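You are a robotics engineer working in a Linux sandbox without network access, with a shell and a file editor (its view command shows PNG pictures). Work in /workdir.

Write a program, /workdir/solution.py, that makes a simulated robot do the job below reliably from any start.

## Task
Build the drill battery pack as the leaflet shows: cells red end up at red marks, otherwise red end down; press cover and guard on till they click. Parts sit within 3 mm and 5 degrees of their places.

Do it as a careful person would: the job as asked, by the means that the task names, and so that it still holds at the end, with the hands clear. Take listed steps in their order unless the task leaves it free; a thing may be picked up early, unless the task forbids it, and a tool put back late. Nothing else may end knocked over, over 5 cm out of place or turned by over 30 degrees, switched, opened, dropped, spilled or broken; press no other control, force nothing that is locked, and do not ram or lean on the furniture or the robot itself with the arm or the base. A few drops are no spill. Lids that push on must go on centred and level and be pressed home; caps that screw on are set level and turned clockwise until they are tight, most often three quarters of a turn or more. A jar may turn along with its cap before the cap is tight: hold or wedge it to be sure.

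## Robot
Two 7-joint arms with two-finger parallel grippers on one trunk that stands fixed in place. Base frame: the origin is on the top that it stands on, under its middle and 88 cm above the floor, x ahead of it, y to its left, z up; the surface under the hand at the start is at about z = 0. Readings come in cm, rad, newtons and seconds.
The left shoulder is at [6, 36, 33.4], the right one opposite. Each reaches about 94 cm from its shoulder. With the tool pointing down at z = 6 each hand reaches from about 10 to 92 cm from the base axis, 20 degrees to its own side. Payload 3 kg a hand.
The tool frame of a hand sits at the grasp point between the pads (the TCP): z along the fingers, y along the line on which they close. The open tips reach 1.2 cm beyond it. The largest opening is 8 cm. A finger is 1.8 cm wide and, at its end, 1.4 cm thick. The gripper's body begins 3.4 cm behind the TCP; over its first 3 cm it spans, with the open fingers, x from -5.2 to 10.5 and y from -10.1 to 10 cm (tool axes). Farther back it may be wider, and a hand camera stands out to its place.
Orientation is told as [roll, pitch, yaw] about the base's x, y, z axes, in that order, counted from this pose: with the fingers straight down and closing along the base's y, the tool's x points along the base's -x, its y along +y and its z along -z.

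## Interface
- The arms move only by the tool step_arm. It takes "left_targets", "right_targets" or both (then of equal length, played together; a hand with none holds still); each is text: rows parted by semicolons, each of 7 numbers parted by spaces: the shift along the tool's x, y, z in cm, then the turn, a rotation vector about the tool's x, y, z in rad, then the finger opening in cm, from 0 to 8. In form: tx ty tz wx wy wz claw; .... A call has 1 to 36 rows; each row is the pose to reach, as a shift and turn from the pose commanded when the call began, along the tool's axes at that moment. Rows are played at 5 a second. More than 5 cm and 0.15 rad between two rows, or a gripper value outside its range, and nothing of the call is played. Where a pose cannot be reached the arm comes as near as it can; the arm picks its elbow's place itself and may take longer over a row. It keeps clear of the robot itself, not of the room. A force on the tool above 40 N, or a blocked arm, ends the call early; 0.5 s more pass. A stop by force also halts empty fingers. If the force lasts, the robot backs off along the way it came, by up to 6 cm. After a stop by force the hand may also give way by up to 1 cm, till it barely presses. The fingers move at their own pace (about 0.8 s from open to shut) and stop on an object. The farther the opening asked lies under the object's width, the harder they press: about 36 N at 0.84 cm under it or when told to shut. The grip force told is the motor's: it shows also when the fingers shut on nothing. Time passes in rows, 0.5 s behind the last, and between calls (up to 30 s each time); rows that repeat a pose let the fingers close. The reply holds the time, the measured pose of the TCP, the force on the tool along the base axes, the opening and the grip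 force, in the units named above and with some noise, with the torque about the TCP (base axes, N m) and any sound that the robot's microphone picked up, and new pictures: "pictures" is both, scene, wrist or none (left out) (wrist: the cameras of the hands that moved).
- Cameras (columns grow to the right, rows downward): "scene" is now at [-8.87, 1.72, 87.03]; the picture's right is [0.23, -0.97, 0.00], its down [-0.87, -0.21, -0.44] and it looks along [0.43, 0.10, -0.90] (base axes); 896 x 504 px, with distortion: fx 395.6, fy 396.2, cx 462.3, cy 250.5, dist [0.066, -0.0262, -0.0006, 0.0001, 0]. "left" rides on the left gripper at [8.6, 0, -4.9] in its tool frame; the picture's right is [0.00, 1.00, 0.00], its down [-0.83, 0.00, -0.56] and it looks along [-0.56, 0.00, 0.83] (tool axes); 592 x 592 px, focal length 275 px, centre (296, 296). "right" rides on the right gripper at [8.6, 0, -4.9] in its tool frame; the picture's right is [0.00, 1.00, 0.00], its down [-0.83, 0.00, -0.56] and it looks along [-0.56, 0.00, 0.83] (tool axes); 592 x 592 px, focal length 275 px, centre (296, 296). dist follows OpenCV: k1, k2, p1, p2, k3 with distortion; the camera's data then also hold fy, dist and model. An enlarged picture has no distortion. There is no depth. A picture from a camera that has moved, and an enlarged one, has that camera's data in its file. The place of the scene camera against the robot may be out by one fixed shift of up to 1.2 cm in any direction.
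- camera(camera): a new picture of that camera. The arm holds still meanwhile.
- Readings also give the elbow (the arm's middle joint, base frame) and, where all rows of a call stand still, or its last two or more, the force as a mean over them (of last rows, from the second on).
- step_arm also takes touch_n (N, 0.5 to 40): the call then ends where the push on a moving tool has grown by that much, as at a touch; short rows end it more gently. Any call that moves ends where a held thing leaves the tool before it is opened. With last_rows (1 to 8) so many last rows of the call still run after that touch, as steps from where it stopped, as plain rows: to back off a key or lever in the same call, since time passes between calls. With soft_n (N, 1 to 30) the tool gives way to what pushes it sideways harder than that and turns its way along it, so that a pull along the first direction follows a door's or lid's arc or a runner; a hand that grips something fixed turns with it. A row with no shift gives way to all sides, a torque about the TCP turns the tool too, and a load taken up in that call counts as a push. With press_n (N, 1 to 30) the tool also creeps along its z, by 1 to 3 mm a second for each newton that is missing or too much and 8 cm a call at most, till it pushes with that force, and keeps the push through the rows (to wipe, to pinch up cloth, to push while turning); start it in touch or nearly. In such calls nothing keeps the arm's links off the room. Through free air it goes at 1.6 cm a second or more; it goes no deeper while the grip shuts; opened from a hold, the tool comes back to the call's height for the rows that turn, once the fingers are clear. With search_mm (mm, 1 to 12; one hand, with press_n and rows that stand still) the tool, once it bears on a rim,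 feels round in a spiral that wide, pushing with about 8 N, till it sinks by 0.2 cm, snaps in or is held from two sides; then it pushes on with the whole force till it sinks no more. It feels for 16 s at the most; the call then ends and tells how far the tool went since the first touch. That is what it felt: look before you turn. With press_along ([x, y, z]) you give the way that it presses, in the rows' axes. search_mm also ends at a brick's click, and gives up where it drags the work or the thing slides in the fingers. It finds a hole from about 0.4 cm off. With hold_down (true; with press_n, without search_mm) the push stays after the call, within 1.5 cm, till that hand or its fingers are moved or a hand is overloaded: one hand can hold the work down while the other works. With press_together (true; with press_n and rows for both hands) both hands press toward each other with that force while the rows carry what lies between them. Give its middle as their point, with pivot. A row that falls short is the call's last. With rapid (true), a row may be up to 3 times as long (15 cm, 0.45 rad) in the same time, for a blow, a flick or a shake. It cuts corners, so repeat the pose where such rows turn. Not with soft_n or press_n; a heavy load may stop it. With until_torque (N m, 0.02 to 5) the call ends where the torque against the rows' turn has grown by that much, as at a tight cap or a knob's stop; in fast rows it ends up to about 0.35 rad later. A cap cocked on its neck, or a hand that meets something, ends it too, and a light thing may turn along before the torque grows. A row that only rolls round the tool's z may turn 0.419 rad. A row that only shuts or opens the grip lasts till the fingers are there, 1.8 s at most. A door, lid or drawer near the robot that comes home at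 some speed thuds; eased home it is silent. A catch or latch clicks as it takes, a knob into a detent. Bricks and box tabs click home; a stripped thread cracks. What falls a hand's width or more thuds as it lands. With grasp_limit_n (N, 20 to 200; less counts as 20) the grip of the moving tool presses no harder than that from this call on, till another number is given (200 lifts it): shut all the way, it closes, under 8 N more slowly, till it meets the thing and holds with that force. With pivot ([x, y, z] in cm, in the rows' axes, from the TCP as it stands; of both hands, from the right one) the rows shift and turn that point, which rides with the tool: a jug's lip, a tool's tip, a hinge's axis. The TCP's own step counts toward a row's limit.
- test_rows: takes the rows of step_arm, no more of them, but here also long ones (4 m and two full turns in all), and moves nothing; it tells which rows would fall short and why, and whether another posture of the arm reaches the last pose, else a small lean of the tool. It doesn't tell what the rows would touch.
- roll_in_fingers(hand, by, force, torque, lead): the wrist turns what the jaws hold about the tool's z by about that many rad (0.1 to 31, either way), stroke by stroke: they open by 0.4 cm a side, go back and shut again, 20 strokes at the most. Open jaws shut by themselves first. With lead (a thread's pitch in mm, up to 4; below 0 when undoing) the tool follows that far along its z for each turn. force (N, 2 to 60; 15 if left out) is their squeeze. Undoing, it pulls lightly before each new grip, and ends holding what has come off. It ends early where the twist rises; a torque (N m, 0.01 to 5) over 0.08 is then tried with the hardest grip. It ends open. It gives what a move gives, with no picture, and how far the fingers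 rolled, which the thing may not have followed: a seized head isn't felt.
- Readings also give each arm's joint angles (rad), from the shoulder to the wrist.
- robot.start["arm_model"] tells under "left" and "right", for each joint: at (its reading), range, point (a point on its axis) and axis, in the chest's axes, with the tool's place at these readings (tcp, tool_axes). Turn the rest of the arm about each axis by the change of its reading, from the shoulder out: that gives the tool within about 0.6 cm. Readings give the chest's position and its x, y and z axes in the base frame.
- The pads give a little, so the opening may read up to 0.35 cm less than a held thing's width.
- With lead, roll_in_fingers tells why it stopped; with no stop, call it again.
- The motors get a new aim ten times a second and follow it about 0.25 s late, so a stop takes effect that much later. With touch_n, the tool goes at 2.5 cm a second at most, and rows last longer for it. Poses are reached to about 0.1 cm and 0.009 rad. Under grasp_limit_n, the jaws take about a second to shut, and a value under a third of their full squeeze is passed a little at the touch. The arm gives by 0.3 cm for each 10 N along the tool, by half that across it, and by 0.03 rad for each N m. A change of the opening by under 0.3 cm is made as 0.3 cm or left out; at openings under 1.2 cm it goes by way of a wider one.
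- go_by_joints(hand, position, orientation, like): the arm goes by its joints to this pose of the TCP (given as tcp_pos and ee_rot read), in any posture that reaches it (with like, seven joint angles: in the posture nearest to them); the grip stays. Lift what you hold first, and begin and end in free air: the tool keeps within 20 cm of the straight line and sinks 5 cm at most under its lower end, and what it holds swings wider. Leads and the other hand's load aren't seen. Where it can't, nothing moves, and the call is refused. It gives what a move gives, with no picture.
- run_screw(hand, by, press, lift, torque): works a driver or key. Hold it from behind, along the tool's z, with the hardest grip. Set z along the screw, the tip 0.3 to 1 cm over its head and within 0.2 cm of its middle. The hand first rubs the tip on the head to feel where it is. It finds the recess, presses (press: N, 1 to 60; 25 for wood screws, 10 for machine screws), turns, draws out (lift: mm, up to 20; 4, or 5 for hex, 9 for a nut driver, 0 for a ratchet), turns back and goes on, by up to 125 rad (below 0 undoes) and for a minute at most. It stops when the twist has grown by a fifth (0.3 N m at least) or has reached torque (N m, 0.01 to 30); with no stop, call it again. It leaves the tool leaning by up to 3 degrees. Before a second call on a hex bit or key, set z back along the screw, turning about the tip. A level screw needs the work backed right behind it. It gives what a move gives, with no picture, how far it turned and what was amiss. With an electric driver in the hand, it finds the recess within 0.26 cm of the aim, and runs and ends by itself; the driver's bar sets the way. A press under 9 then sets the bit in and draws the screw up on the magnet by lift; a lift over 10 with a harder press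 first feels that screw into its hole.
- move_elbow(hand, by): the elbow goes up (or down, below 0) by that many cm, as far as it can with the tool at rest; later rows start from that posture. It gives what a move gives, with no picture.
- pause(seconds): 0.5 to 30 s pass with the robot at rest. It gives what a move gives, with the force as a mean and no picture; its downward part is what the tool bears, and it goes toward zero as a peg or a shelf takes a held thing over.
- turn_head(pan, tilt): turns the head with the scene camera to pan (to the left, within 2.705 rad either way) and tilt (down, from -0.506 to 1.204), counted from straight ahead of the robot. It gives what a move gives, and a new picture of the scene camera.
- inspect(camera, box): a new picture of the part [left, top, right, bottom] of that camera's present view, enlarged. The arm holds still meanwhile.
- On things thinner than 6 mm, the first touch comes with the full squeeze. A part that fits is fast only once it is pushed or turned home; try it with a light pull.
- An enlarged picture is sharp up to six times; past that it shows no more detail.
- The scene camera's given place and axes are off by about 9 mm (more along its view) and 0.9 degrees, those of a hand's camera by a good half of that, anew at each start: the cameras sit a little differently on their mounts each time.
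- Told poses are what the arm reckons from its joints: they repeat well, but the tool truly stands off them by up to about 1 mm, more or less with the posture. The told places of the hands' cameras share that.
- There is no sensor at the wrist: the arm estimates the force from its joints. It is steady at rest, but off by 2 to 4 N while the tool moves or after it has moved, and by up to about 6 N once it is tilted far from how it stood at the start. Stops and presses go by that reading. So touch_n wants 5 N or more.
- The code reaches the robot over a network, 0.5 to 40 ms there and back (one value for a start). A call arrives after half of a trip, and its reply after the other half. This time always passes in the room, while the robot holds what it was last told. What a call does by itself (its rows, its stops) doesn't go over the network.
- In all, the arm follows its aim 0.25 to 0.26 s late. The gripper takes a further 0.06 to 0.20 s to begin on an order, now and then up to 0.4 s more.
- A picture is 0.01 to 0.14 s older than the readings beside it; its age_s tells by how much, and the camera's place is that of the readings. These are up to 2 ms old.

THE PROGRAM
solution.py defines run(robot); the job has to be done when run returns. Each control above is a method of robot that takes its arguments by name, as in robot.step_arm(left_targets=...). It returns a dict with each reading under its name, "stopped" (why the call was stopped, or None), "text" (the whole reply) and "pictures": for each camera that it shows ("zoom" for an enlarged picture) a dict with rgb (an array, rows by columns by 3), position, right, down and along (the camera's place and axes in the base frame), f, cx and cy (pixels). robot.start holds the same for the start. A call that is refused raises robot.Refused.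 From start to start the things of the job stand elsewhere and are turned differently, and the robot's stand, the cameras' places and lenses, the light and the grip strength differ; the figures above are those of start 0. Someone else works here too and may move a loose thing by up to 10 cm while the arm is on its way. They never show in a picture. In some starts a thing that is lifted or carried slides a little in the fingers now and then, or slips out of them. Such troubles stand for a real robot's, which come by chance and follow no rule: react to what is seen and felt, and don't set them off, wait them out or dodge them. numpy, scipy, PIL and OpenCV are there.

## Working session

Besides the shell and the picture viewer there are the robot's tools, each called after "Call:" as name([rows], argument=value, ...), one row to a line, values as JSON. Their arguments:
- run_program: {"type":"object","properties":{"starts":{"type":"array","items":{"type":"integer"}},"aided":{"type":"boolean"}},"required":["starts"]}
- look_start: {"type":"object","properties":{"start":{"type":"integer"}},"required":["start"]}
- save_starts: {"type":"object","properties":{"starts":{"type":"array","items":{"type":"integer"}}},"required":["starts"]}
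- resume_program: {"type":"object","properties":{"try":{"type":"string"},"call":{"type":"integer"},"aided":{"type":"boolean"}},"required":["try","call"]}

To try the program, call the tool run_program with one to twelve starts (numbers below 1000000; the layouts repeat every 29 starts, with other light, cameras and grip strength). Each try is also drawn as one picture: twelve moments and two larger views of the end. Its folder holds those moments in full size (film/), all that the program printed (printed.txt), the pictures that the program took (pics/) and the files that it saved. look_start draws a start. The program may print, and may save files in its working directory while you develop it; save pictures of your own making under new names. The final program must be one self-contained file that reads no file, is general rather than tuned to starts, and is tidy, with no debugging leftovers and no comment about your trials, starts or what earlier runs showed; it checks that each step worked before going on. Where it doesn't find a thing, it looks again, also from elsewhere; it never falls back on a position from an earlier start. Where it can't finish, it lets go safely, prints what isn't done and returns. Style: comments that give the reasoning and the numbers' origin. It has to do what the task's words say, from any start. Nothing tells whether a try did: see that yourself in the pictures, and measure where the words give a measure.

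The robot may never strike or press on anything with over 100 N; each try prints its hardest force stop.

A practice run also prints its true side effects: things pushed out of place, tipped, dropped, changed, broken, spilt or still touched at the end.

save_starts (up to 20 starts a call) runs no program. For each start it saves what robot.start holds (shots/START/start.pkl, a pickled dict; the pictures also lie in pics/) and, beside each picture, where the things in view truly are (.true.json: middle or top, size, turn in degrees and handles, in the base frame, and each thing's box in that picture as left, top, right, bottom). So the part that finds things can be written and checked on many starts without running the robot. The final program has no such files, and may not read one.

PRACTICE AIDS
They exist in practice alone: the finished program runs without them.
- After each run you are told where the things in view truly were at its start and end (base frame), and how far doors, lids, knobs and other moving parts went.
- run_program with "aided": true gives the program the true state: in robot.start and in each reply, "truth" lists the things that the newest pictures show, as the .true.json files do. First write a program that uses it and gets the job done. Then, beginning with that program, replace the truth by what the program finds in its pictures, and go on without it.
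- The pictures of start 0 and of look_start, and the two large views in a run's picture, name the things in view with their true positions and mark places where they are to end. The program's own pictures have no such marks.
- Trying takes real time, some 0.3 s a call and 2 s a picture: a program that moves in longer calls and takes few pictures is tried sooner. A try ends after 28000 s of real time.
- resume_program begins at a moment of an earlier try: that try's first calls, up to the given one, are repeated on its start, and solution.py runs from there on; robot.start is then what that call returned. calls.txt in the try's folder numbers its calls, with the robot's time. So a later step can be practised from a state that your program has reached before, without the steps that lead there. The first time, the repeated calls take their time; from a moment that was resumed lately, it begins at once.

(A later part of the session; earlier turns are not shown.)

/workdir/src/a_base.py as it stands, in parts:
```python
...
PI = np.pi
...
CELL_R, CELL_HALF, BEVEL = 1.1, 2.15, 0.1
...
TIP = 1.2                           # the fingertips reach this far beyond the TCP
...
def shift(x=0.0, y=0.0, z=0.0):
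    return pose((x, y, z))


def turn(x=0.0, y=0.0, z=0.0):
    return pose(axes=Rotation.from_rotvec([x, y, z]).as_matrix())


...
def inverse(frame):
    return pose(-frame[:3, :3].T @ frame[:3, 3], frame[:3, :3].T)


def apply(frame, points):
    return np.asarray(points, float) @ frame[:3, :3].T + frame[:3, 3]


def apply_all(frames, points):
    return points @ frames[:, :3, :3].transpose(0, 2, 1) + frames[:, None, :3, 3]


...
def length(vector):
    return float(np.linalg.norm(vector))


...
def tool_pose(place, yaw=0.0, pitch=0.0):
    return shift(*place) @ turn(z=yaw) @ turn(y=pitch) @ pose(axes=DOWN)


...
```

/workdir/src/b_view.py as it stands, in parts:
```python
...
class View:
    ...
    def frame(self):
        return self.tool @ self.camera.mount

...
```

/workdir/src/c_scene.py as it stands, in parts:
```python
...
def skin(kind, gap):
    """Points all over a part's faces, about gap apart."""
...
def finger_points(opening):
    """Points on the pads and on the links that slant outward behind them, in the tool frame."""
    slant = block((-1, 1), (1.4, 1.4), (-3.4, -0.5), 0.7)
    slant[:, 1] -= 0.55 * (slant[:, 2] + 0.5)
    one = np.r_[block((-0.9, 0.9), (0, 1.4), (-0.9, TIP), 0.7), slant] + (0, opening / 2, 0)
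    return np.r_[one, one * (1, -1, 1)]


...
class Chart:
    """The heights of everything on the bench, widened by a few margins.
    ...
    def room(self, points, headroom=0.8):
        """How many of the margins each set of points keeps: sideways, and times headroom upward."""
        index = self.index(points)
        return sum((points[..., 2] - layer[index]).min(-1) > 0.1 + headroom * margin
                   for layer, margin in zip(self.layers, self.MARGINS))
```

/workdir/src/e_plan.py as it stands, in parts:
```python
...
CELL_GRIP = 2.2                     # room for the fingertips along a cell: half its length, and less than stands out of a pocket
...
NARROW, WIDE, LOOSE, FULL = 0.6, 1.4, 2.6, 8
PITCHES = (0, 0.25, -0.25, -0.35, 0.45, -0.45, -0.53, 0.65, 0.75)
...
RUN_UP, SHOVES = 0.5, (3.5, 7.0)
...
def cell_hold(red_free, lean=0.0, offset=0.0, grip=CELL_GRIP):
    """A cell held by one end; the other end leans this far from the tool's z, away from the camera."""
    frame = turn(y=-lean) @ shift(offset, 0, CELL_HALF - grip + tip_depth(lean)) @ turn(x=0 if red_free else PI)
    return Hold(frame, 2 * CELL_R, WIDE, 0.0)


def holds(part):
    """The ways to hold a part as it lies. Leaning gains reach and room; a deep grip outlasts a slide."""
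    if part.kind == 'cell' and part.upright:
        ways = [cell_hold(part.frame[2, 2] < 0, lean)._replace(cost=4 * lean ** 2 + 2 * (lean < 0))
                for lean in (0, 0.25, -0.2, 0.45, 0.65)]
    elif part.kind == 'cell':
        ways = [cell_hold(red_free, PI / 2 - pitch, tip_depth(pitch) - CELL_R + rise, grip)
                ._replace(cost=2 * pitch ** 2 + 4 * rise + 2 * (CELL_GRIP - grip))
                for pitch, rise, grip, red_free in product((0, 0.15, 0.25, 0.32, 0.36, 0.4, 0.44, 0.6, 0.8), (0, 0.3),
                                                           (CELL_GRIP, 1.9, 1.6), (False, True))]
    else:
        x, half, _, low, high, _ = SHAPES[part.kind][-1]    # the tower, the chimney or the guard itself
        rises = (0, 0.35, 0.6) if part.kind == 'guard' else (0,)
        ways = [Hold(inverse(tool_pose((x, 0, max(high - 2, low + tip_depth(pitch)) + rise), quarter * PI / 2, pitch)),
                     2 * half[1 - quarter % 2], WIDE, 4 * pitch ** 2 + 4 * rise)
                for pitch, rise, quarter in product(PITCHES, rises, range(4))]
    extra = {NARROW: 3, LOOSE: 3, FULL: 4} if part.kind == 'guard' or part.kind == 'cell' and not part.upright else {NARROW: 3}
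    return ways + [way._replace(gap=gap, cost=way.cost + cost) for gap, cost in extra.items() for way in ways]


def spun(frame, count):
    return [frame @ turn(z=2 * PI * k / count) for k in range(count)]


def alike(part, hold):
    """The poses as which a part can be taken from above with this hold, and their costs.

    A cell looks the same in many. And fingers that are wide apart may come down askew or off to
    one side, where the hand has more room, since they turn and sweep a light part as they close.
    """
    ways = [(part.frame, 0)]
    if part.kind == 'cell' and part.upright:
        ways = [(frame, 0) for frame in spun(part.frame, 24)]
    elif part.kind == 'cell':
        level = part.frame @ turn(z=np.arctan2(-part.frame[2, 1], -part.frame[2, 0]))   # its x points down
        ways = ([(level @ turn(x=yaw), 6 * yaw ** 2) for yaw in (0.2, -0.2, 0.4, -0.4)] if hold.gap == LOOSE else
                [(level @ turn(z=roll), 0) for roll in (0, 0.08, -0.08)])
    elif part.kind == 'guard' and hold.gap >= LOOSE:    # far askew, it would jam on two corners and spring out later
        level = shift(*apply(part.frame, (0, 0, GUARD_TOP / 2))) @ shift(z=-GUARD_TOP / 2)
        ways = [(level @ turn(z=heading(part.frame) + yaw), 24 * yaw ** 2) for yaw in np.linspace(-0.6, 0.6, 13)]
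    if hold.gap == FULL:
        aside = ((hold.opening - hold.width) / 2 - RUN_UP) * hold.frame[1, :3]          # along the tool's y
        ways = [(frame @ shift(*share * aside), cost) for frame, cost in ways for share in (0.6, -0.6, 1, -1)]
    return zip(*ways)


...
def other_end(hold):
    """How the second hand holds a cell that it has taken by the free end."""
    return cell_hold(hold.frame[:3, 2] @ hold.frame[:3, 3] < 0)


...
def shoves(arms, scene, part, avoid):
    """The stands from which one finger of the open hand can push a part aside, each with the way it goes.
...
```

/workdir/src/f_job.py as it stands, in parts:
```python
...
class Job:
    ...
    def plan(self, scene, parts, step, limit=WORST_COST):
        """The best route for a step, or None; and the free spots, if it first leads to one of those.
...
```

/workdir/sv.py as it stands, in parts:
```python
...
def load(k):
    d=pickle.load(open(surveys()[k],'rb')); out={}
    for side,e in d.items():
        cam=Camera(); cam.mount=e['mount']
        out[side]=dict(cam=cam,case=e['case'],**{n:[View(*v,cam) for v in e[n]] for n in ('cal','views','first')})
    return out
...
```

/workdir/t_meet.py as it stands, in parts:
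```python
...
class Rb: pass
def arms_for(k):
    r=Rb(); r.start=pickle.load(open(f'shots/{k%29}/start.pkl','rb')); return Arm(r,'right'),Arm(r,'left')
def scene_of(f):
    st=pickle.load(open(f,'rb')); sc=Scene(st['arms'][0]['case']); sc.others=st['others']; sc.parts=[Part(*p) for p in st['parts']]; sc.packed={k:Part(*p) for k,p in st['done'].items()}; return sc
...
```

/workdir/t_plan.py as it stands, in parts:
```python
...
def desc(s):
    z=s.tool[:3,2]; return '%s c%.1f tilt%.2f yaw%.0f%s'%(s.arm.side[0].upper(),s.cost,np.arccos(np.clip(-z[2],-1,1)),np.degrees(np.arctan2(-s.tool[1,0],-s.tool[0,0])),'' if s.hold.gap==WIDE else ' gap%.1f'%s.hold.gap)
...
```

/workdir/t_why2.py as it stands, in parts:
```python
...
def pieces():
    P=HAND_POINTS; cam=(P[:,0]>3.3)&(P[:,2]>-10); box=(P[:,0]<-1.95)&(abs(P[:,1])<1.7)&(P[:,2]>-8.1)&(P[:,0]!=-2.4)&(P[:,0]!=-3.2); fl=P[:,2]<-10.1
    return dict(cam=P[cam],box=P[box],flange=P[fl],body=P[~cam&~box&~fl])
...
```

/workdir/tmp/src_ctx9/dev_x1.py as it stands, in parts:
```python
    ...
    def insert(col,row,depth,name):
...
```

```bash
cd /workdir && python - <<'E'
p='src/e_plan.py'; s=open(p).read()
s=s.replace('''        ways = ([(level @ turn(x=yaw), 6 * yaw ** 2) for yaw in (0.2, -0.2, 0.4, -0.4)] if hold.gap == LOOSE else
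                [(level @ turn(z=roll), 0) for roll in (0, 0.08, -0.08)])
''','''        yaws = (0.2, -0.2, 0.4, -0.4) if hold.gap == LOOSE else (0, 0.08, -0.08, 0.16, -0.16) if hold.gap == FULL else (0,)
        ways = [(level @ turn(x=yaw) @ turn(z=roll), 6 * yaw ** 2) for yaw in yaws for roll in (0, 0.08, -0.08)]
''')
open(p,'w').write(s)
E
python t_why2.py 84 45 15 only | head -6;  python t_why2.py 113 45 15 only | head -6; cat > tmp/sh.py <<'E'
import sys; sys.path.insert(0,'/workdir')
from t_plan import *
k=int(sys.argv[1]); x,y=map(float,sys.argv[2:4])
sc=scene_of(f'tmp/st/start{k}/state.pkl'); r=Rb(); r.start=pickle.load(open(f'shots/{k%29}/start.pkl','rb')); job=Job(r); job.scene=sc
job.red_up={(c,r):(c%2==0)==(r<0) for r in (1,-1) for c in range(-2,3)}
part=min(sc.parts,key=lambda p:length(p.frame[:2,3]-(x,y))); sc.parts=[part]; f=part.frame
for st,mv in shoves(job.arms,sc,part,[]):
    part.frame=shift(*mv)@f; t=time.time(); rt,sp=job.plan(sc,[part],(2,-1) if part.kind=='cell' else 'guard'); part.frame=f
    print(desc(st),st.tool[:3,3].round(1),mv.round(1),'->',rt and '%.1f %s'%(rt.cost,desc(rt.pick)),'%.1fs'%(time.time()-t))
E
python tmp/sh.py 84 45 15; python tmp/sh.py 2 46 15
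```

```text
12.2 hold 5.5+0.0 gap 8.0 [43.5 17.4  2.2] z [ 0.37  0.13 -0.92] x [-0.9 -0.1 -0.4] fing 2 {'cam': 1, 'box': 1, 'flange': 4, 'body': 4} r crowd 0.0 strain 0.1 link 0 | l crowd 0.0 strain 0.2 link 4
12.8 hold 6.1+0.2 gap 8.0 [43.  17.2  2.2] z [ 0.33  0.15 -0.93] x [-0.9 -0.2 -0.4] fing 2 {'cam': 2, 'box': 1, 'flange': 4, 'body': 4} r crowd 0.0 strain 0.1 link 0 | l crowd 0.0 strain 0.4 link 4
13.6 hold 6.1+0.0 gap 8.0 [43.2 17.4  2.2] z [ 0.34  0.12 -0.93] x [-0.9 -0.1 -0.4] fing 1 {'cam': 2, 'box': 1, 'flange': 4, 'body': 4} r crowd 0.0 strain 0.1 link 1 | l crowd 0.0 strain 0.3 link 3
27.4 hold 4.2+0.2 gap 8.0 [43.6 13.   1.5] z [ 0.32  0.04 -0.95] x [-0.9  0.1 -0.3] fing 0 {'cam': 2, 'box': 2, 'flange': 2, 'body': 4} r crowd 0.0 strain 0.1 link 0 | l crowd 0.0 strain 0.2 link 2
27.8 hold 4.8+0.0 gap 8.0 [43.5 12.9  1.5] z [ 0.32  0.07 -0.95] x [-0.9  0.  -0.3] fing 0 {'cam': 2, 'box': 2, 'flange': 2, 'body': 4} r crowd 0.0 strain 0.1 link 0 | l crowd 0.0 strain 0.2 link 3
28.5 hold 5.5+0.0 gap 8.0 [43.9 12.8  1.8] z [ 0.35  0.1  -0.93] x [-0.9 -0.  -0.4] fing 0 {'cam': 2, 'box': 2, 'flange': 2, 'body': 4} r crowd 0.0 strain 0.1 link 0 | l crowd 0.0 strain 0.3 link 3
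27.8 hold 4.8+0.0 gap 8.0 [43.6 12.8  1.5] z [ 0.32  0.06 -0.95] x [-0.9  0.1 -0.3] fing 0 {'cam': 2, 'box': 2, 'flange': 3, 'body': 4} r crowd 0.0 strain 0.1 link 0 | l crowd 0.0 strain 0.2 link 3
28.4 hold 5.4+0.0 gap 8.0 [43.9 12.8  1.8] z [ 0.32  0.06 -0.95] x [-0.9  0.1 -0.3] fing 0 {'cam': 3, 'box': 2, 'flange': 3, 'body': 4} r crowd 0.0 strain 0.1 link 0 | l crowd 0.0 strain 0.2 link 3
28.5 hold 5.5+0.0 gap 8.0 [44.  12.7  1.8] z [ 0.35  0.09 -0.93] x [-0.9 -0.  -0.4] fing 0 {'cam': 2, 'box': 2, 'flange': 3, 'body': 4} r crowd 0.0 strain 0.1 link 0 | l crowd 0.0 strain 0.3 link 3
28.5 hold 5.5+0.0 gap 8.0 [43.8 12.8  1.8] z [ 0.35  0.06 -0.93] x [-0.9  0.1 -0.4] fing 0 {'cam': 2, 'box': 2, 'flange': 4, 'body': 4} r crowd 0.0 strain 0.1 link 0 | l crowd 0.0 strain 0.2 link 3
28.5 hold 5.5+0.0 gap 8.0 [44.2 12.6  1.8] z [ 0.34  0.12 -0.93] x [-0.9 -0.1 -0.4] fing 0 {'cam': 2, 'box': 2, 'flange': 3, 'body': 4} r crowd 0.0 strain 0.1 link 0 | l crowd 0.0 strain 0.4 link 3
28.5 hold 5.5+0.0 gap 8.0 [43.6 17.5  1.8] z [ 0.36 -0.03 -0.93] x [-0.9 -0.1 -0.4] fing 0 {'cam': 2, 'box': 2, 'flange': 4, 'body': 4} r crowd 0.0 strain 0.1 link 0 | l crowd 0.0 strain 1.5 link 3
```

```bash
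cd /workdir && python - <<'E'
p='src/e_plan.py'; s=open(p).read()
s=s.replace('''4 * rise + 2 * (CELL_GRIP - grip))''','''4 * rise + 2 * abs(CELL_GRIP - grip))''')
s=s.replace('''(CELL_GRIP, 1.9, 1.6), (False, True))]''','''(2.6, CELL_GRIP, 1.9, 1.6), (False, True))]''')
s=s.replace('''    """How the second hand holds a cell that it has taken by the free end."""
    return cell_hold(hold.frame[:3, 2] @ hold.frame[:3, 3] < 0)
''','''    """How the second hand holds a cell that it has taken by the free end, with 0.4 between the hands' fingertips."""
    way = np.sign(hold.frame[:3, 2] @ hold.frame[:3, 3])
    tips = way * apply(inverse(hold.frame), [(-0.9, 0, TIP), (0.9, 0, TIP)])[:, 2]
    return cell_hold(way < 0, grip=min(CELL_GRIP, CELL_HALF - tips.max() - 0.15))
''')
open(p,'w').write(s)
E
for k in 84 113 2 60; do python t_why2.py $k 45 15 only | head -4; echo; done
```

```text
12.2 hold 5.5+0.0 gap 8.0 [43.5 17.4  2.2] z [ 0.37  0.13 -0.92] x [-0.9 -0.1 -0.4] fing 2 {'cam': 1, 'box': 1, 'flange': 4, 'body': 4} r crowd 0.0 strain 0.1 link 0 | l crowd 0.0 strain 0.2 link 4
12.8 hold 6.1+0.2 gap 8.0 [43.  17.2  2.2] z [ 0.33  0.15 -0.93] x [-0.9 -0.2 -0.4] fing 2 {'cam': 2, 'box': 1, 'flange': 4, 'body': 4} r crowd 0.0 strain 0.1 link 0 | l crowd 0.0 strain 0.4 link 4
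13.0 hold 6.3+0.0 gap 8.0 [44.1 12.9  2.1] z [ 0.39 -0.01 -0.92] x [-0.9  0.  -0.4] fing 2 {'cam': 1, 'box': 1, 'flange': 4, 'body': 4} r crowd 0.0 strain 0.1 link 0 | l crowd 0.0 strain 0.5 link 3
13.6 hold 6.1+0.0 gap 8.0 [43.2 17.4  2.2] z [ 0.34  0.12 -0.93] x [-0.9 -0.1 -0.4] fing 1 {'cam': 2, 'box': 1, 'flange': 4, 'body': 4} r crowd 0.0 strain 0.1 link 1 | l crowd 0.0 strain 0.3 link 3

12.9 hold 6.3+0.0 gap 8.0 [44.2 17.6  2.1] z [ 0.39  0.02 -0.92] x [-0.9 -0.  -0.4] fing 2 {'cam': 1, 'box': 1, 'flange': 4, 'body': 4} r crowd 0.0 strain 0.1 link 0 | l crowd 0.0 strain 1.3 link 3
27.8 hold 4.8+0.0 gap 8.0 [43.6 12.8  1.5] z [ 0.32  0.06 -0.95] x [-0.9  0.1 -0.3] fing 0 {'cam': 2, 'box': 2, 'flange': 3, 'body': 4} r crowd 0.0 strain 0.1 link 0 | l crowd 0.0 strain 0.2 link 3
28.2 hold 5.0+0.2 gap 8.0 [44.1 12.9  1.5] z [ 0.32  0.04 -0.95] x [-0.9  0.1 -0.3] fing 0 {'cam': 2, 'box': 2, 'flange': 2, 'body': 3} r crowd 0.0 strain 0.1 link 0 | l crowd 0.0 strain 0.2 link 2
28.4 hold 5.4+0.0 gap 8.0 [43.9 12.8  1.8] z [ 0.32  0.06 -0.95] x [-0.9  0.1 -0.3] fing 0 {'cam': 3, 'box': 2, 'flange': 3, 'body': 4} r crowd 0.0 strain 0.1 link 0 | l crowd 0.0 strain 0.2 link 3

11.2 hold 6.7+0.0 gap 8.0 [43.8 12.5  2. ] z [ 0.35 -0.01 -0.94] x [-0.9  0.  -0.4] fing 1 {'cam': 2, 'box': 2, 'flange': 4, 'body': 4} r crowd 0.0 strain 0.1 link 0 | l crowd 0.0 strain 0.1 link 3
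11.5 hold 4.9+0.0 gap 8.0 [44.1 12.5  1.7] z [ 0.39 -0.01 -0.92] x [-0.9  0.  -0.4] fing 2 {'cam': 1, 'box': 1, 'flange': 4, 'body': 4} r crowd 0.0 strain 0.1 link 0 | l crowd 0.0 strain 0.5 link 2
11.8 hold 4.3+0.0 gap 8.0 [44.4 12.5  1.7] z [ 0.39 -0.01 -0.92] x [-0.9  0.  -0.4] fing 1 {'cam': 1, 'box': 1, 'flange': 4, 'body': 3} r crowd 0.0 strain 0.1 link 0 | l crowd 0.0 strain 0.5 link 2
12.4 hold 4.9+0.0 gap 8.0 [44.1 12.5  1.7] z [ 0.35 -0.01 -0.94] x [-0.9  0.  -0.4] fing 1 {'cam': 2, 'box': 1, 'flange': 3, 'body': 4} r crowd 0.0 strain 0.1 link 0 | l crowd 0.0 strain 0.2 link 2

10.3 hold 6.7+0.0 gap 8.0 [43.9 12.6  2. ] z [ 0.35 -0.   -0.94] x [-0.9  0.  -0.4] fing 2 {'cam': 3, 'box': 2, 'flange': 3, 'body': 4} r crowd 0.0 strain 0.1 link 3 | l crowd 0.0 strain 0.1 link 3
12.7 hold 6.1+0.0 gap 8.0 [44.2 12.6  2. ] z [ 0.35 -0.   -0.94] x [-0.9  0.  -0.4] fing 2 {'cam': 3, 'box': 1, 'flange': 3, 'body': 4} r crowd 0.0 strain 0.1 link 3 | l crowd 0.0 strain 0.1 link 3
12.7 hold 6.1+0.0 gap 8.0 [44.2 12.6  2. ] z [ 0.39 -0.   -0.92] x [-0.9  0.  -0.4] fing 2 {'cam': 1, 'box': 2, 'flange': 4, 'body': 4} r crowd 0.0 strain 0.1 link 3 | l crowd 0.0 strain 0.4 link 3
13.0 hold 5.5+0.0 gap 8.0 [43.9 12.6  1.7] z [ 0.35 -0.   -0.94] x [-0.9  0.  -0.4] fing 1 {'cam': 2, 'box': 1, 'flange': 3, 'body': 4} r crowd 0.0 strain 0.1 link 2 | l crowd 0.0 strain 0.2 link 2
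```

```bash
cd /workdir && cat > tmp/sh2.py <<'E'
import sys; sys.path.insert(0,'/workdir')
from t_why2 import *
k=int(sys.argv[1]); x,y=map(float,sys.argv[2:4])
sc=scene_of(f'tmp/st/start{k}/state.pkl'); arms=arms_for(k)
part=min(sc.parts,key=lambda p:length(p.frame[:2,3]-(x,y))); sc.parts=[part]; chart=Chart(sc,[part]); PC=pieces()
for way in spun(shift(*part.frame[:3, 3]) @ turn(z=np.arctan2(part.frame[1, 2], part.frame[0, 2])), 2):
    body = apply(inverse(way) @ part.frame, skin(part.kind, 0.8))
    options = list(product((0, 0.8, -0.8), (-0.5, -0.15, 0.2), ((4, 0), (4, 0.3), (-5.4, 0)), (0, PI), PITCHES))
    tools = np.array([way @ shift(x, body[:, 1].min() - RUN_UP, z) @ turn(x=roll) @ tool_pose((0, face, 0), yaw, pitch)
                          @ shift(0.9 * np.sign(pitch), 0, -TIP) for x, z, (face, roll), yaw, pitch in options])
    R={n:5 for n in list(PC)+['fing']}
    for d in np.arange(0,4.1,.5):
        T=shift(*d*way[:3,1])@tools
        for n,p in PC.items(): R[n]=np.minimum(R[n],chart.room(apply_all(T,p)))
        R['fing']=np.minimum(R['fing'],chart.room(apply_all(T,finger_points(8)),0))
    M=np.array(list(R.values())); print(way[:3,1].round(2),'part room',[int(chart.room(apply(shift(*d*way[:3,1])@way,.5*body),0)) for d in (4,7.5)])
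    for i in np.argsort(-(M.min(0)*10+M.sum(0)))[:6]: print(options[i],tools[i][:3,3].round(1),dict(zip(R,M[:,i].tolist())))
E
python tmp/sh2.py 84 45 15; python tmp/sh2.py 2 46 15
```

```text
[-0.06  1.    0.  ] part room [3, 3]
(-0.8, 0.2, (-5.4, 0), 3.141592653589793, 0.65) [44.9  8.3  2.8] {'cam': 0, 'box': 5, 'flange': 5, 'body': 4, 'fing': 0}
(-0.8, -0.15, (-5.4, 0), 3.141592653589793, 0.65) [44.9  8.3  2.5] {'cam': 0, 'box': 5, 'flange': 5, 'body': 4, 'fing': 0}
(0, -0.15, (4, 0.3), 3.141592653589793, 0.65) [45.1 17.1  3.6] {'cam': 0, 'box': 5, 'flange': 5, 'body': 4, 'fing': 0}
(-0.8, -0.15, (4, 0.3), 3.141592653589793, 0.65) [44.3 17.   3.6] {'cam': 0, 'box': 5, 'flange': 5, 'body': 4, 'fing': 0}
(0, 0.2, (4, 0.3), 3.141592653589793, 0.75) [45.  17.1  4. ] {'cam': 0, 'box': 5, 'flange': 5, 'body': 4, 'fing': 0}
(0, 0.2, (-5.4, 0), 3.141592653589793, 0.65) [45.7  8.3  2.8] {'cam': 0, 'box': 5, 'flange': 5, 'body': 4, 'fing': 0}
[ 0.06 -1.    0.  ] part room [2, 2]
(0.8, 0.2, (4, 0), 0, 0.65) [44.6 12.9  2.8] {'cam': 0, 'box': 5, 'flange': 5, 'body': 4, 'fing': 0}
(0, -0.15, (4, 0), 0, 0.65) [45.4 12.9  2.5] {'cam': 0, 'box': 5, 'flange': 5, 'body': 4, 'fing': 0}
(0.8, -0.15, (4, 0), 0, 0.65) [44.6 12.9  2.5] {'cam': 0, 'box': 5, 'flange': 5, 'body': 4, 'fing': 0}
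(0, 0.2, (4, 0), 0, 0.65) [45.4 12.9  2.8] {'cam': 0, 'box': 5, 'flange': 5, 'body': 4, 'fing': 0}
(-0.8, 0.2, (4, 0.3), 0, 0.75) [46.  13.6  4. ] {'cam': 0, 'box': 5, 'flange': 5, 'body': 3, 'fing': 0}
(0, -0.15, (4, 0.3), 0, 0.65) [45.4 13.5  3.6] {'cam': 0, 'box': 5, 'flange': 5, 'body': 3, 'fing': 0}
[0.03 1.   0.  ] part room [3, 4]
(-0.8, 0.2, (-5.4, 0), 3.141592653589793, 0.65) [45.   7.9  2.8] {'cam': 0, 'box': 5, 'flange': 5, 'body': 4, 'fing': 0}
(-0.8, -0.15, (-5.4, 0), 3.141592653589793, 0.65) [45.   7.9  2.4] {'cam': 0, 'box': 5, 'flange': 5, 'body': 4, 'fing': 0}
(-0.8, -0.15, (4, 0.3), 3.141592653589793, 0.65) [45.2 16.7  3.6] {'cam': 0, 'box': 5, 'flange': 5, 'body': 4, 'fing': 0}
(-0.8, 0.2, (4, 0.3), 3.141592653589793, 0.65) [45.2 16.7  3.9] {'cam': 0, 'box': 5, 'flange': 5, 'body': 4, 'fing': 0}
(-0.8, -0.15, (4, 0), 3.141592653589793, 0.65) [45.2 17.3  2.4] {'cam': 0, 'box': 4, 'flange': 5, 'body': 4, 'fing': 0}
(-0.8, 0.2, (-5.4, 0), 3.141592653589793, 0.75) [44.8  7.9  2.8] {'cam': 0, 'box': 4, 'flange': 5, 'body': 4, 'fing': 0}
[-0.03 -1.    0.  ] part room [1, 3]
(0.8, 0.2, (4, 0), 0, 0.65) [45.1 12.5  2.8] {'cam': 0, 'box': 5, 'flange': 5, 'body': 4, 'fing': 0}
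(0.8, -0.15, (4, 0), 0, 0.65) [45.1 12.5  2.4] {'cam': 0, 'box': 5, 'flange': 5, 'body': 4, 'fing': 0}
(0.8, 0.2, (4, 0), 0, 0.75) [44.9 12.5  2.8] {'cam': 0, 'box': 4, 'flange': 5, 'body': 4, 'fing': 0}
(0, -0.15, (4, 0.3), 0, 0.75) [45.8 13.1  3.5] {'cam': 0, 'box': 5, 'flange': 5, 'body': 3, 'fing': 0}
(0.8, 0.2, (-5.4, 0), 0, 0.65) [45.4 21.9  2.8] {'cam': 0, 'box': 4, 'flange': 5, 'body': 4, 'fing': 0}
(0.8, -0.5, (4, 0), 0, 0.65) [45.1 12.5  2.1] {'cam': 0, 'box': 4, 'flange': 5, 'body': 4, 'fing': 0}
```

```bash
cd /workdir && python - <<'E'
p='src/e_plan.py'; s=open(p).read()
s=s.replace('''0.4, 0.44, 0.6, 0.8), (0, 0.3),''','''0.4, 0.44, 0.6, 0.8), (0, 0.3, 0.5),''')
open(p,'w').write(s)
E
ls runs/029_start171 runs/024_start60 runs/025_start89 runs/026_start118| head -60; for k in 84 113 2 60 89 118 runs/029_start171/state0*.pkl; do python t_why2.py $k 45 15 only | head -4; echo; done
```

```text
runs/024_start60:
calls.txt
film
film.png
log.txt
pics
printed.txt
solution.py
state040.pkl
state065.pkl
state071.pkl
views040.pkl
views065.pkl

runs/025_start89:
calls.txt
film
film.png
log.txt
pics
printed.txt
solution.py
state039.pkl
views039.pkl

runs/026_start118:
calls.txt
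film
film.png
log.txt
pics
printed.txt
solution.py
state040.pkl
state259.pkl
state289.pkl
state318.pkl
state348.pkl
views040.pkl
views104.pkl
views279.pkl
views289.pkl
views304.pkl
views314.pkl
views338.pkl
views348.pkl

runs/029_start171:
calls.txt
film
film.png
held370.pkl
held393.pkl
held408.pkl
held424.pkl
log.txt
pics
printed.txt
solution.py
state039.pkl
8.9 hold 2.3+0.0 gap 1.4 [43.8 15.1  2.2] z [ 0.38  0.1  -0.92] x [-0.9 -0.  -0.4] fing 2 {'cam': 1, 'box': 1, 'flange': 4, 'body': 4} r crowd 0.0 strain 0.2 link 0 | l crowd 0.0 strain 0.2 link 3
9.7 hold 3.1+0.0 gap 1.4 [44.2 15.2  2.3] z [ 0.39  0.02 -0.92] x [-0.9 -0.1 -0.4] fing 2 {'cam': 2, 'box': 1, 'flange': 4, 'body': 4} r crowd 0.0 strain 0.1 link 0 | l crowd 0.0 strain 0.6 link 3
9.7 hold 3.1+0.0 gap 1.4 [44.2 15.2  2.2] z [ 0.38  0.1  -0.92] x [-0.9 -0.  -0.4] fing 2 {'cam': 2, 'box': 1, 'flange': 4, 'body': 4} r crowd 0.0 strain 0.1 link 0 | l crowd 0.0 strain 0.2 link 3
9.7 hold 3.1+0.0 gap 1.4 [44.2 15.3  2.2] z [ 0.39 -0.05 -0.92] x [-0.9 -0.1 -0.4] fing 2 {'cam': 1, 'box': 1, 'flange': 4, 'body': 4} r crowd 0.0 strain 0.1 link 0 | l crowd 0.0 strain 1.8 link 3

8.9 hold 2.3+0.0 gap 1.4 [43.9 15.1  2.2] z [ 0.39  0.09 -0.92] x [-0.9 -0.  -0.4] fing 2 {'cam': 1, 'box': 1, 'flange': 4, 'body': 4} r crowd 0.0 strain 0.2 link 0 | l crowd 0.0 strain 0.2 link 3
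8.9 hold 2.3+0.0 gap 1.4 [43.9 15.2  2.2] z [ 0.39 -0.06 -0.92] x [-0.9 -0.1 -0.4] fing 2 {'cam': 1, 'box': 1, 'flange': 4, 'body': 4} r crowd 0.0 strain 0.1 link 0 | l crowd 0.0 strain 2.0 link 3
9.7 hold 3.1+0.0 gap 1.4 [44.3 15.2  2.3] z [ 0.39  0.02 -0.92] x [-0.9 -0.  -0.4] fing 2 {'cam': 2, 'box': 1, 'flange': 4, 'body': 4} r crowd 0.0 strain 0.1 link 0 | l crowd 0.0 strain 0.6 link 3
9.7 hold 3.1+0.0 gap 1.4 [44.3 15.1  2.2] z [ 0.39  0.09 -0.92] x [-0.9 -0.  -0.4] fing 2 {'cam': 2, 'box': 1, 'flange': 4, 'body': 4} r crowd 0.0 strain 0.1 link 0 | l crowd 0.0 strain 0.2 link 3

10.5 hold 6.9+0.0 gap 8.0 [44.1 12.5  2.2] z [ 0.39 -0.01 -0.92] x [-0.9  0.  -0.4] fing 2 {'cam': 2, 'box': 2, 'flange': 4, 'body': 4} r crowd 0.0 strain 0.1 link 0 | l crowd 0.0 strain 0.4 link 3
11.2 hold 6.7+0.0 gap 8.0 [43.8 12.5  2. ] z [ 0.35 -0.01 -0.94] x [-0.9  0.  -0.4] fing 1 {'cam': 2, 'box': 2, 'flange': 4, 'body': 4} r crowd 0.0 strain 0.1 link 0 | l crowd 0.0 strain 0.1 link 3
11.5 hold 6.9+0.0 gap 8.0 [44.3 12.4  2.2] z [ 0.39  0.02 -0.92] x [-0.9 -0.  -0.4] fing 1 {'cam': 2, 'box': 2, 'flange': 4, 'body': 4} r crowd 0.0 strain 0.1 link 0 | l crowd 0.0 strain 0.2 link 3
11.5 hold 4.9+0.0 gap 8.0 [44.1 12.5  1.7] z [ 0.39 -0.01 -0.92] x [-0.9  0.  -0.4] fing 2 {'cam': 1, 'box': 1, 'flange': 4, 'body': 4} r crowd 0.0 strain 0.1 link 0 | l crowd 0.0 strain 0.5 link 2

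9.6 hold 3.0+0.0 gap 1.4 [44.2 15.   2.2] z [ 0.43 -0.   -0.91] x [-0.9  0.  -0.4] fing 2 {'cam': 1, 'box': 1, 'flange': 5, 'body': 4} r crowd 0.0 strain 0.2 link 3 | l crowd 0.0 strain 1.7 link 3
10.3 hold 6.7+0.0 gap 8.0 [43.9 12.6  2. ] z [ 0.35 -0.   -0.94] x [-0.9  0.  -0.4] fing 2 {'cam': 3, 'box': 2, 'flange': 3, 'body': 4} r crowd 0.0 strain 0.1 link 3 | l crowd 0.0 strain 0.1 link 3
10.5 hold 6.9+0.0 gap 8.0 [44.2 12.6  2.2] z [ 0.39 -0.   -0.92] x [-0.9  0.  -0.4] fing 2 {'cam': 2, 'box': 2, 'flange': 4, 'body': 4} r crowd 0.0 strain 0.1 link 3 | l crowd 0.0 strain 0.4 link 3
11.0 hold 3.5+0.0 gap 1.4 [43.9 14.9  2.2] z [ 0.39  0.07 -0.92] x [-0.9  0.  -0.4] fing 1 {'cam': 1, 'box': 1, 'flange': 4, 'body': 4} r crowd 0.0 strain 0.2 link 3 | l crowd 0.0 strain 0.3 link 3

9.5 hold 2.9+0.0 gap 1.4 [44.1 15.   2.2] z [ 0.39 -0.   -0.92] x [-0.9  0.  -0.4] fing 2 {'cam': 2, 'box': 1, 'flange': 4, 'body': 4} r crowd 0.0 strain 0.1 link 0 | l crowd 0.0 strain 0.8 link 3
9.5 hold 2.9+0.0 gap 1.4 [44.1 14.9  2.2] z [ 0.39  0.07 -0.92] x [-0.9  0.  -0.4] fing 2 {'cam': 2, 'box': 1, 'flange': 4, 'body': 4} r crowd 0.0 strain 0.1 link 0 | l crowd 0.0 strain 0.2 link 3
9.6 hold 3.0+0.0 gap 1.4 [44.1 15.   2.2] z [ 0.42 -0.   -0.91] x [-0.9  0.  -0.4] fing 2 {'cam': 1, 'box': 2, 'flange': 4, 'body': 4} r crowd 0.0 strain 0.2 link 0 | l crowd 0.0 strain 1.7 link 3
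9.6 hold 3.0+0.0 gap 1.4 [44.1 14.9  2.2] z [ 0.43  0.07 -0.9 ] x [-0.9  0.  -0.4] fing 2 {'cam': 1, 'box': 2, 'flange': 4, 'body': 4} r crowd 0.0 strain 0.2 link 0 | l crowd 0.0 strain 0.6 link 3

9.5 hold 2.9+0.0 gap 1.4 [44.2 14.9  2.2] z [ 0.39  0.06 -0.92] x [-0.9  0.1 -0.4] fing 2 {'cam': 1, 'box': 1, 'flange': 4, 'body': 4} r crowd 0.0 strain 0.2 link 3 | l crowd 0.0 strain 0.3 link 3
9.6 hold 3.0+0.0 gap 1.4 [44.2 15.   2.2] z [ 0.43 -0.01 -0.9 ] x [-0.9  0.  -0.4] fing 2 {'cam': 1, 'box': 1, 'flange': 5, 'body': 4} r crowd 0.0 strain 0.2 link 1 | l crowd 0.0 strain 1.9 link 3
9.9 hold 2.4+0.0 gap 1.4 [44.5 15.   2.2] z [ 0.43 -0.01 -0.9 ] x [-0.9  0.  -0.4] fing 1 {'cam': 1, 'box': 1, 'flange': 4, 'body': 4} r crowd 0.0 strain 0.2 link 0 | l crowd 0.0 strain 1.8 link 3
10.1 hold 3.5+0.0 gap 1.4 [43.9 14.9  2.2] z [ 0.39  0.06 -0.92] x [-0.9  0.1 -0.4] fing 2 {'cam': 1, 'box': 1, 'flange': 4, 'body': 4} r crowd 0.0 strain 0.2 link 3 | l crowd 0.0 strain 0.3 link 3

9.7 hold 3.1+0.0 gap 1.4 [44.2 15.2  2.2] z [ 0.39  0.02 -0.92] x [-0.9 -0.1 -0.4] fing 2 {'cam': 2, 'box': 1, 'flange': 4, 'body': 4} r crowd 0.0 strain 0.1 link 2 | l crowd 0.0 strain 0.5 link 3
9.7 hold 3.1+0.0 gap 1.4 [44.2 15.1  2.2] z [ 0.38  0.1  -0.92] x [-0.9 -0.  -0.4] fing 2 {'cam': 2, 'box': 1, 'flange': 4, 'body': 4} r crowd 0.0 strain 0.1 link 2 | l crowd 0.0 strain 0.2 link 3
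9.7 hold 3.1+0.0 gap 1.4 [44.2 15.3  2.2] z [ 0.39 -0.05 -0.92] x [-0.9 -0.1 -0.4] fing 2 {'cam': 1, 'box': 1, 'flange': 4, 'body': 4} r crowd 0.0 strain 0.1 link 0 | l crowd 0.0 strain 1.8 link 3
9.8 hold 3.2+0.0 gap 1.4 [44.2 15.2  2.3] z [ 0.42  0.03 -0.91] x [-0.9 -0.1 -0.4] fing 2 {'cam': 1, 'box': 2, 'flange': 4, 'body': 4} r crowd 0.0 strain 0.2 link 0 | l crowd 0.0 strain 1.2 link 3
```

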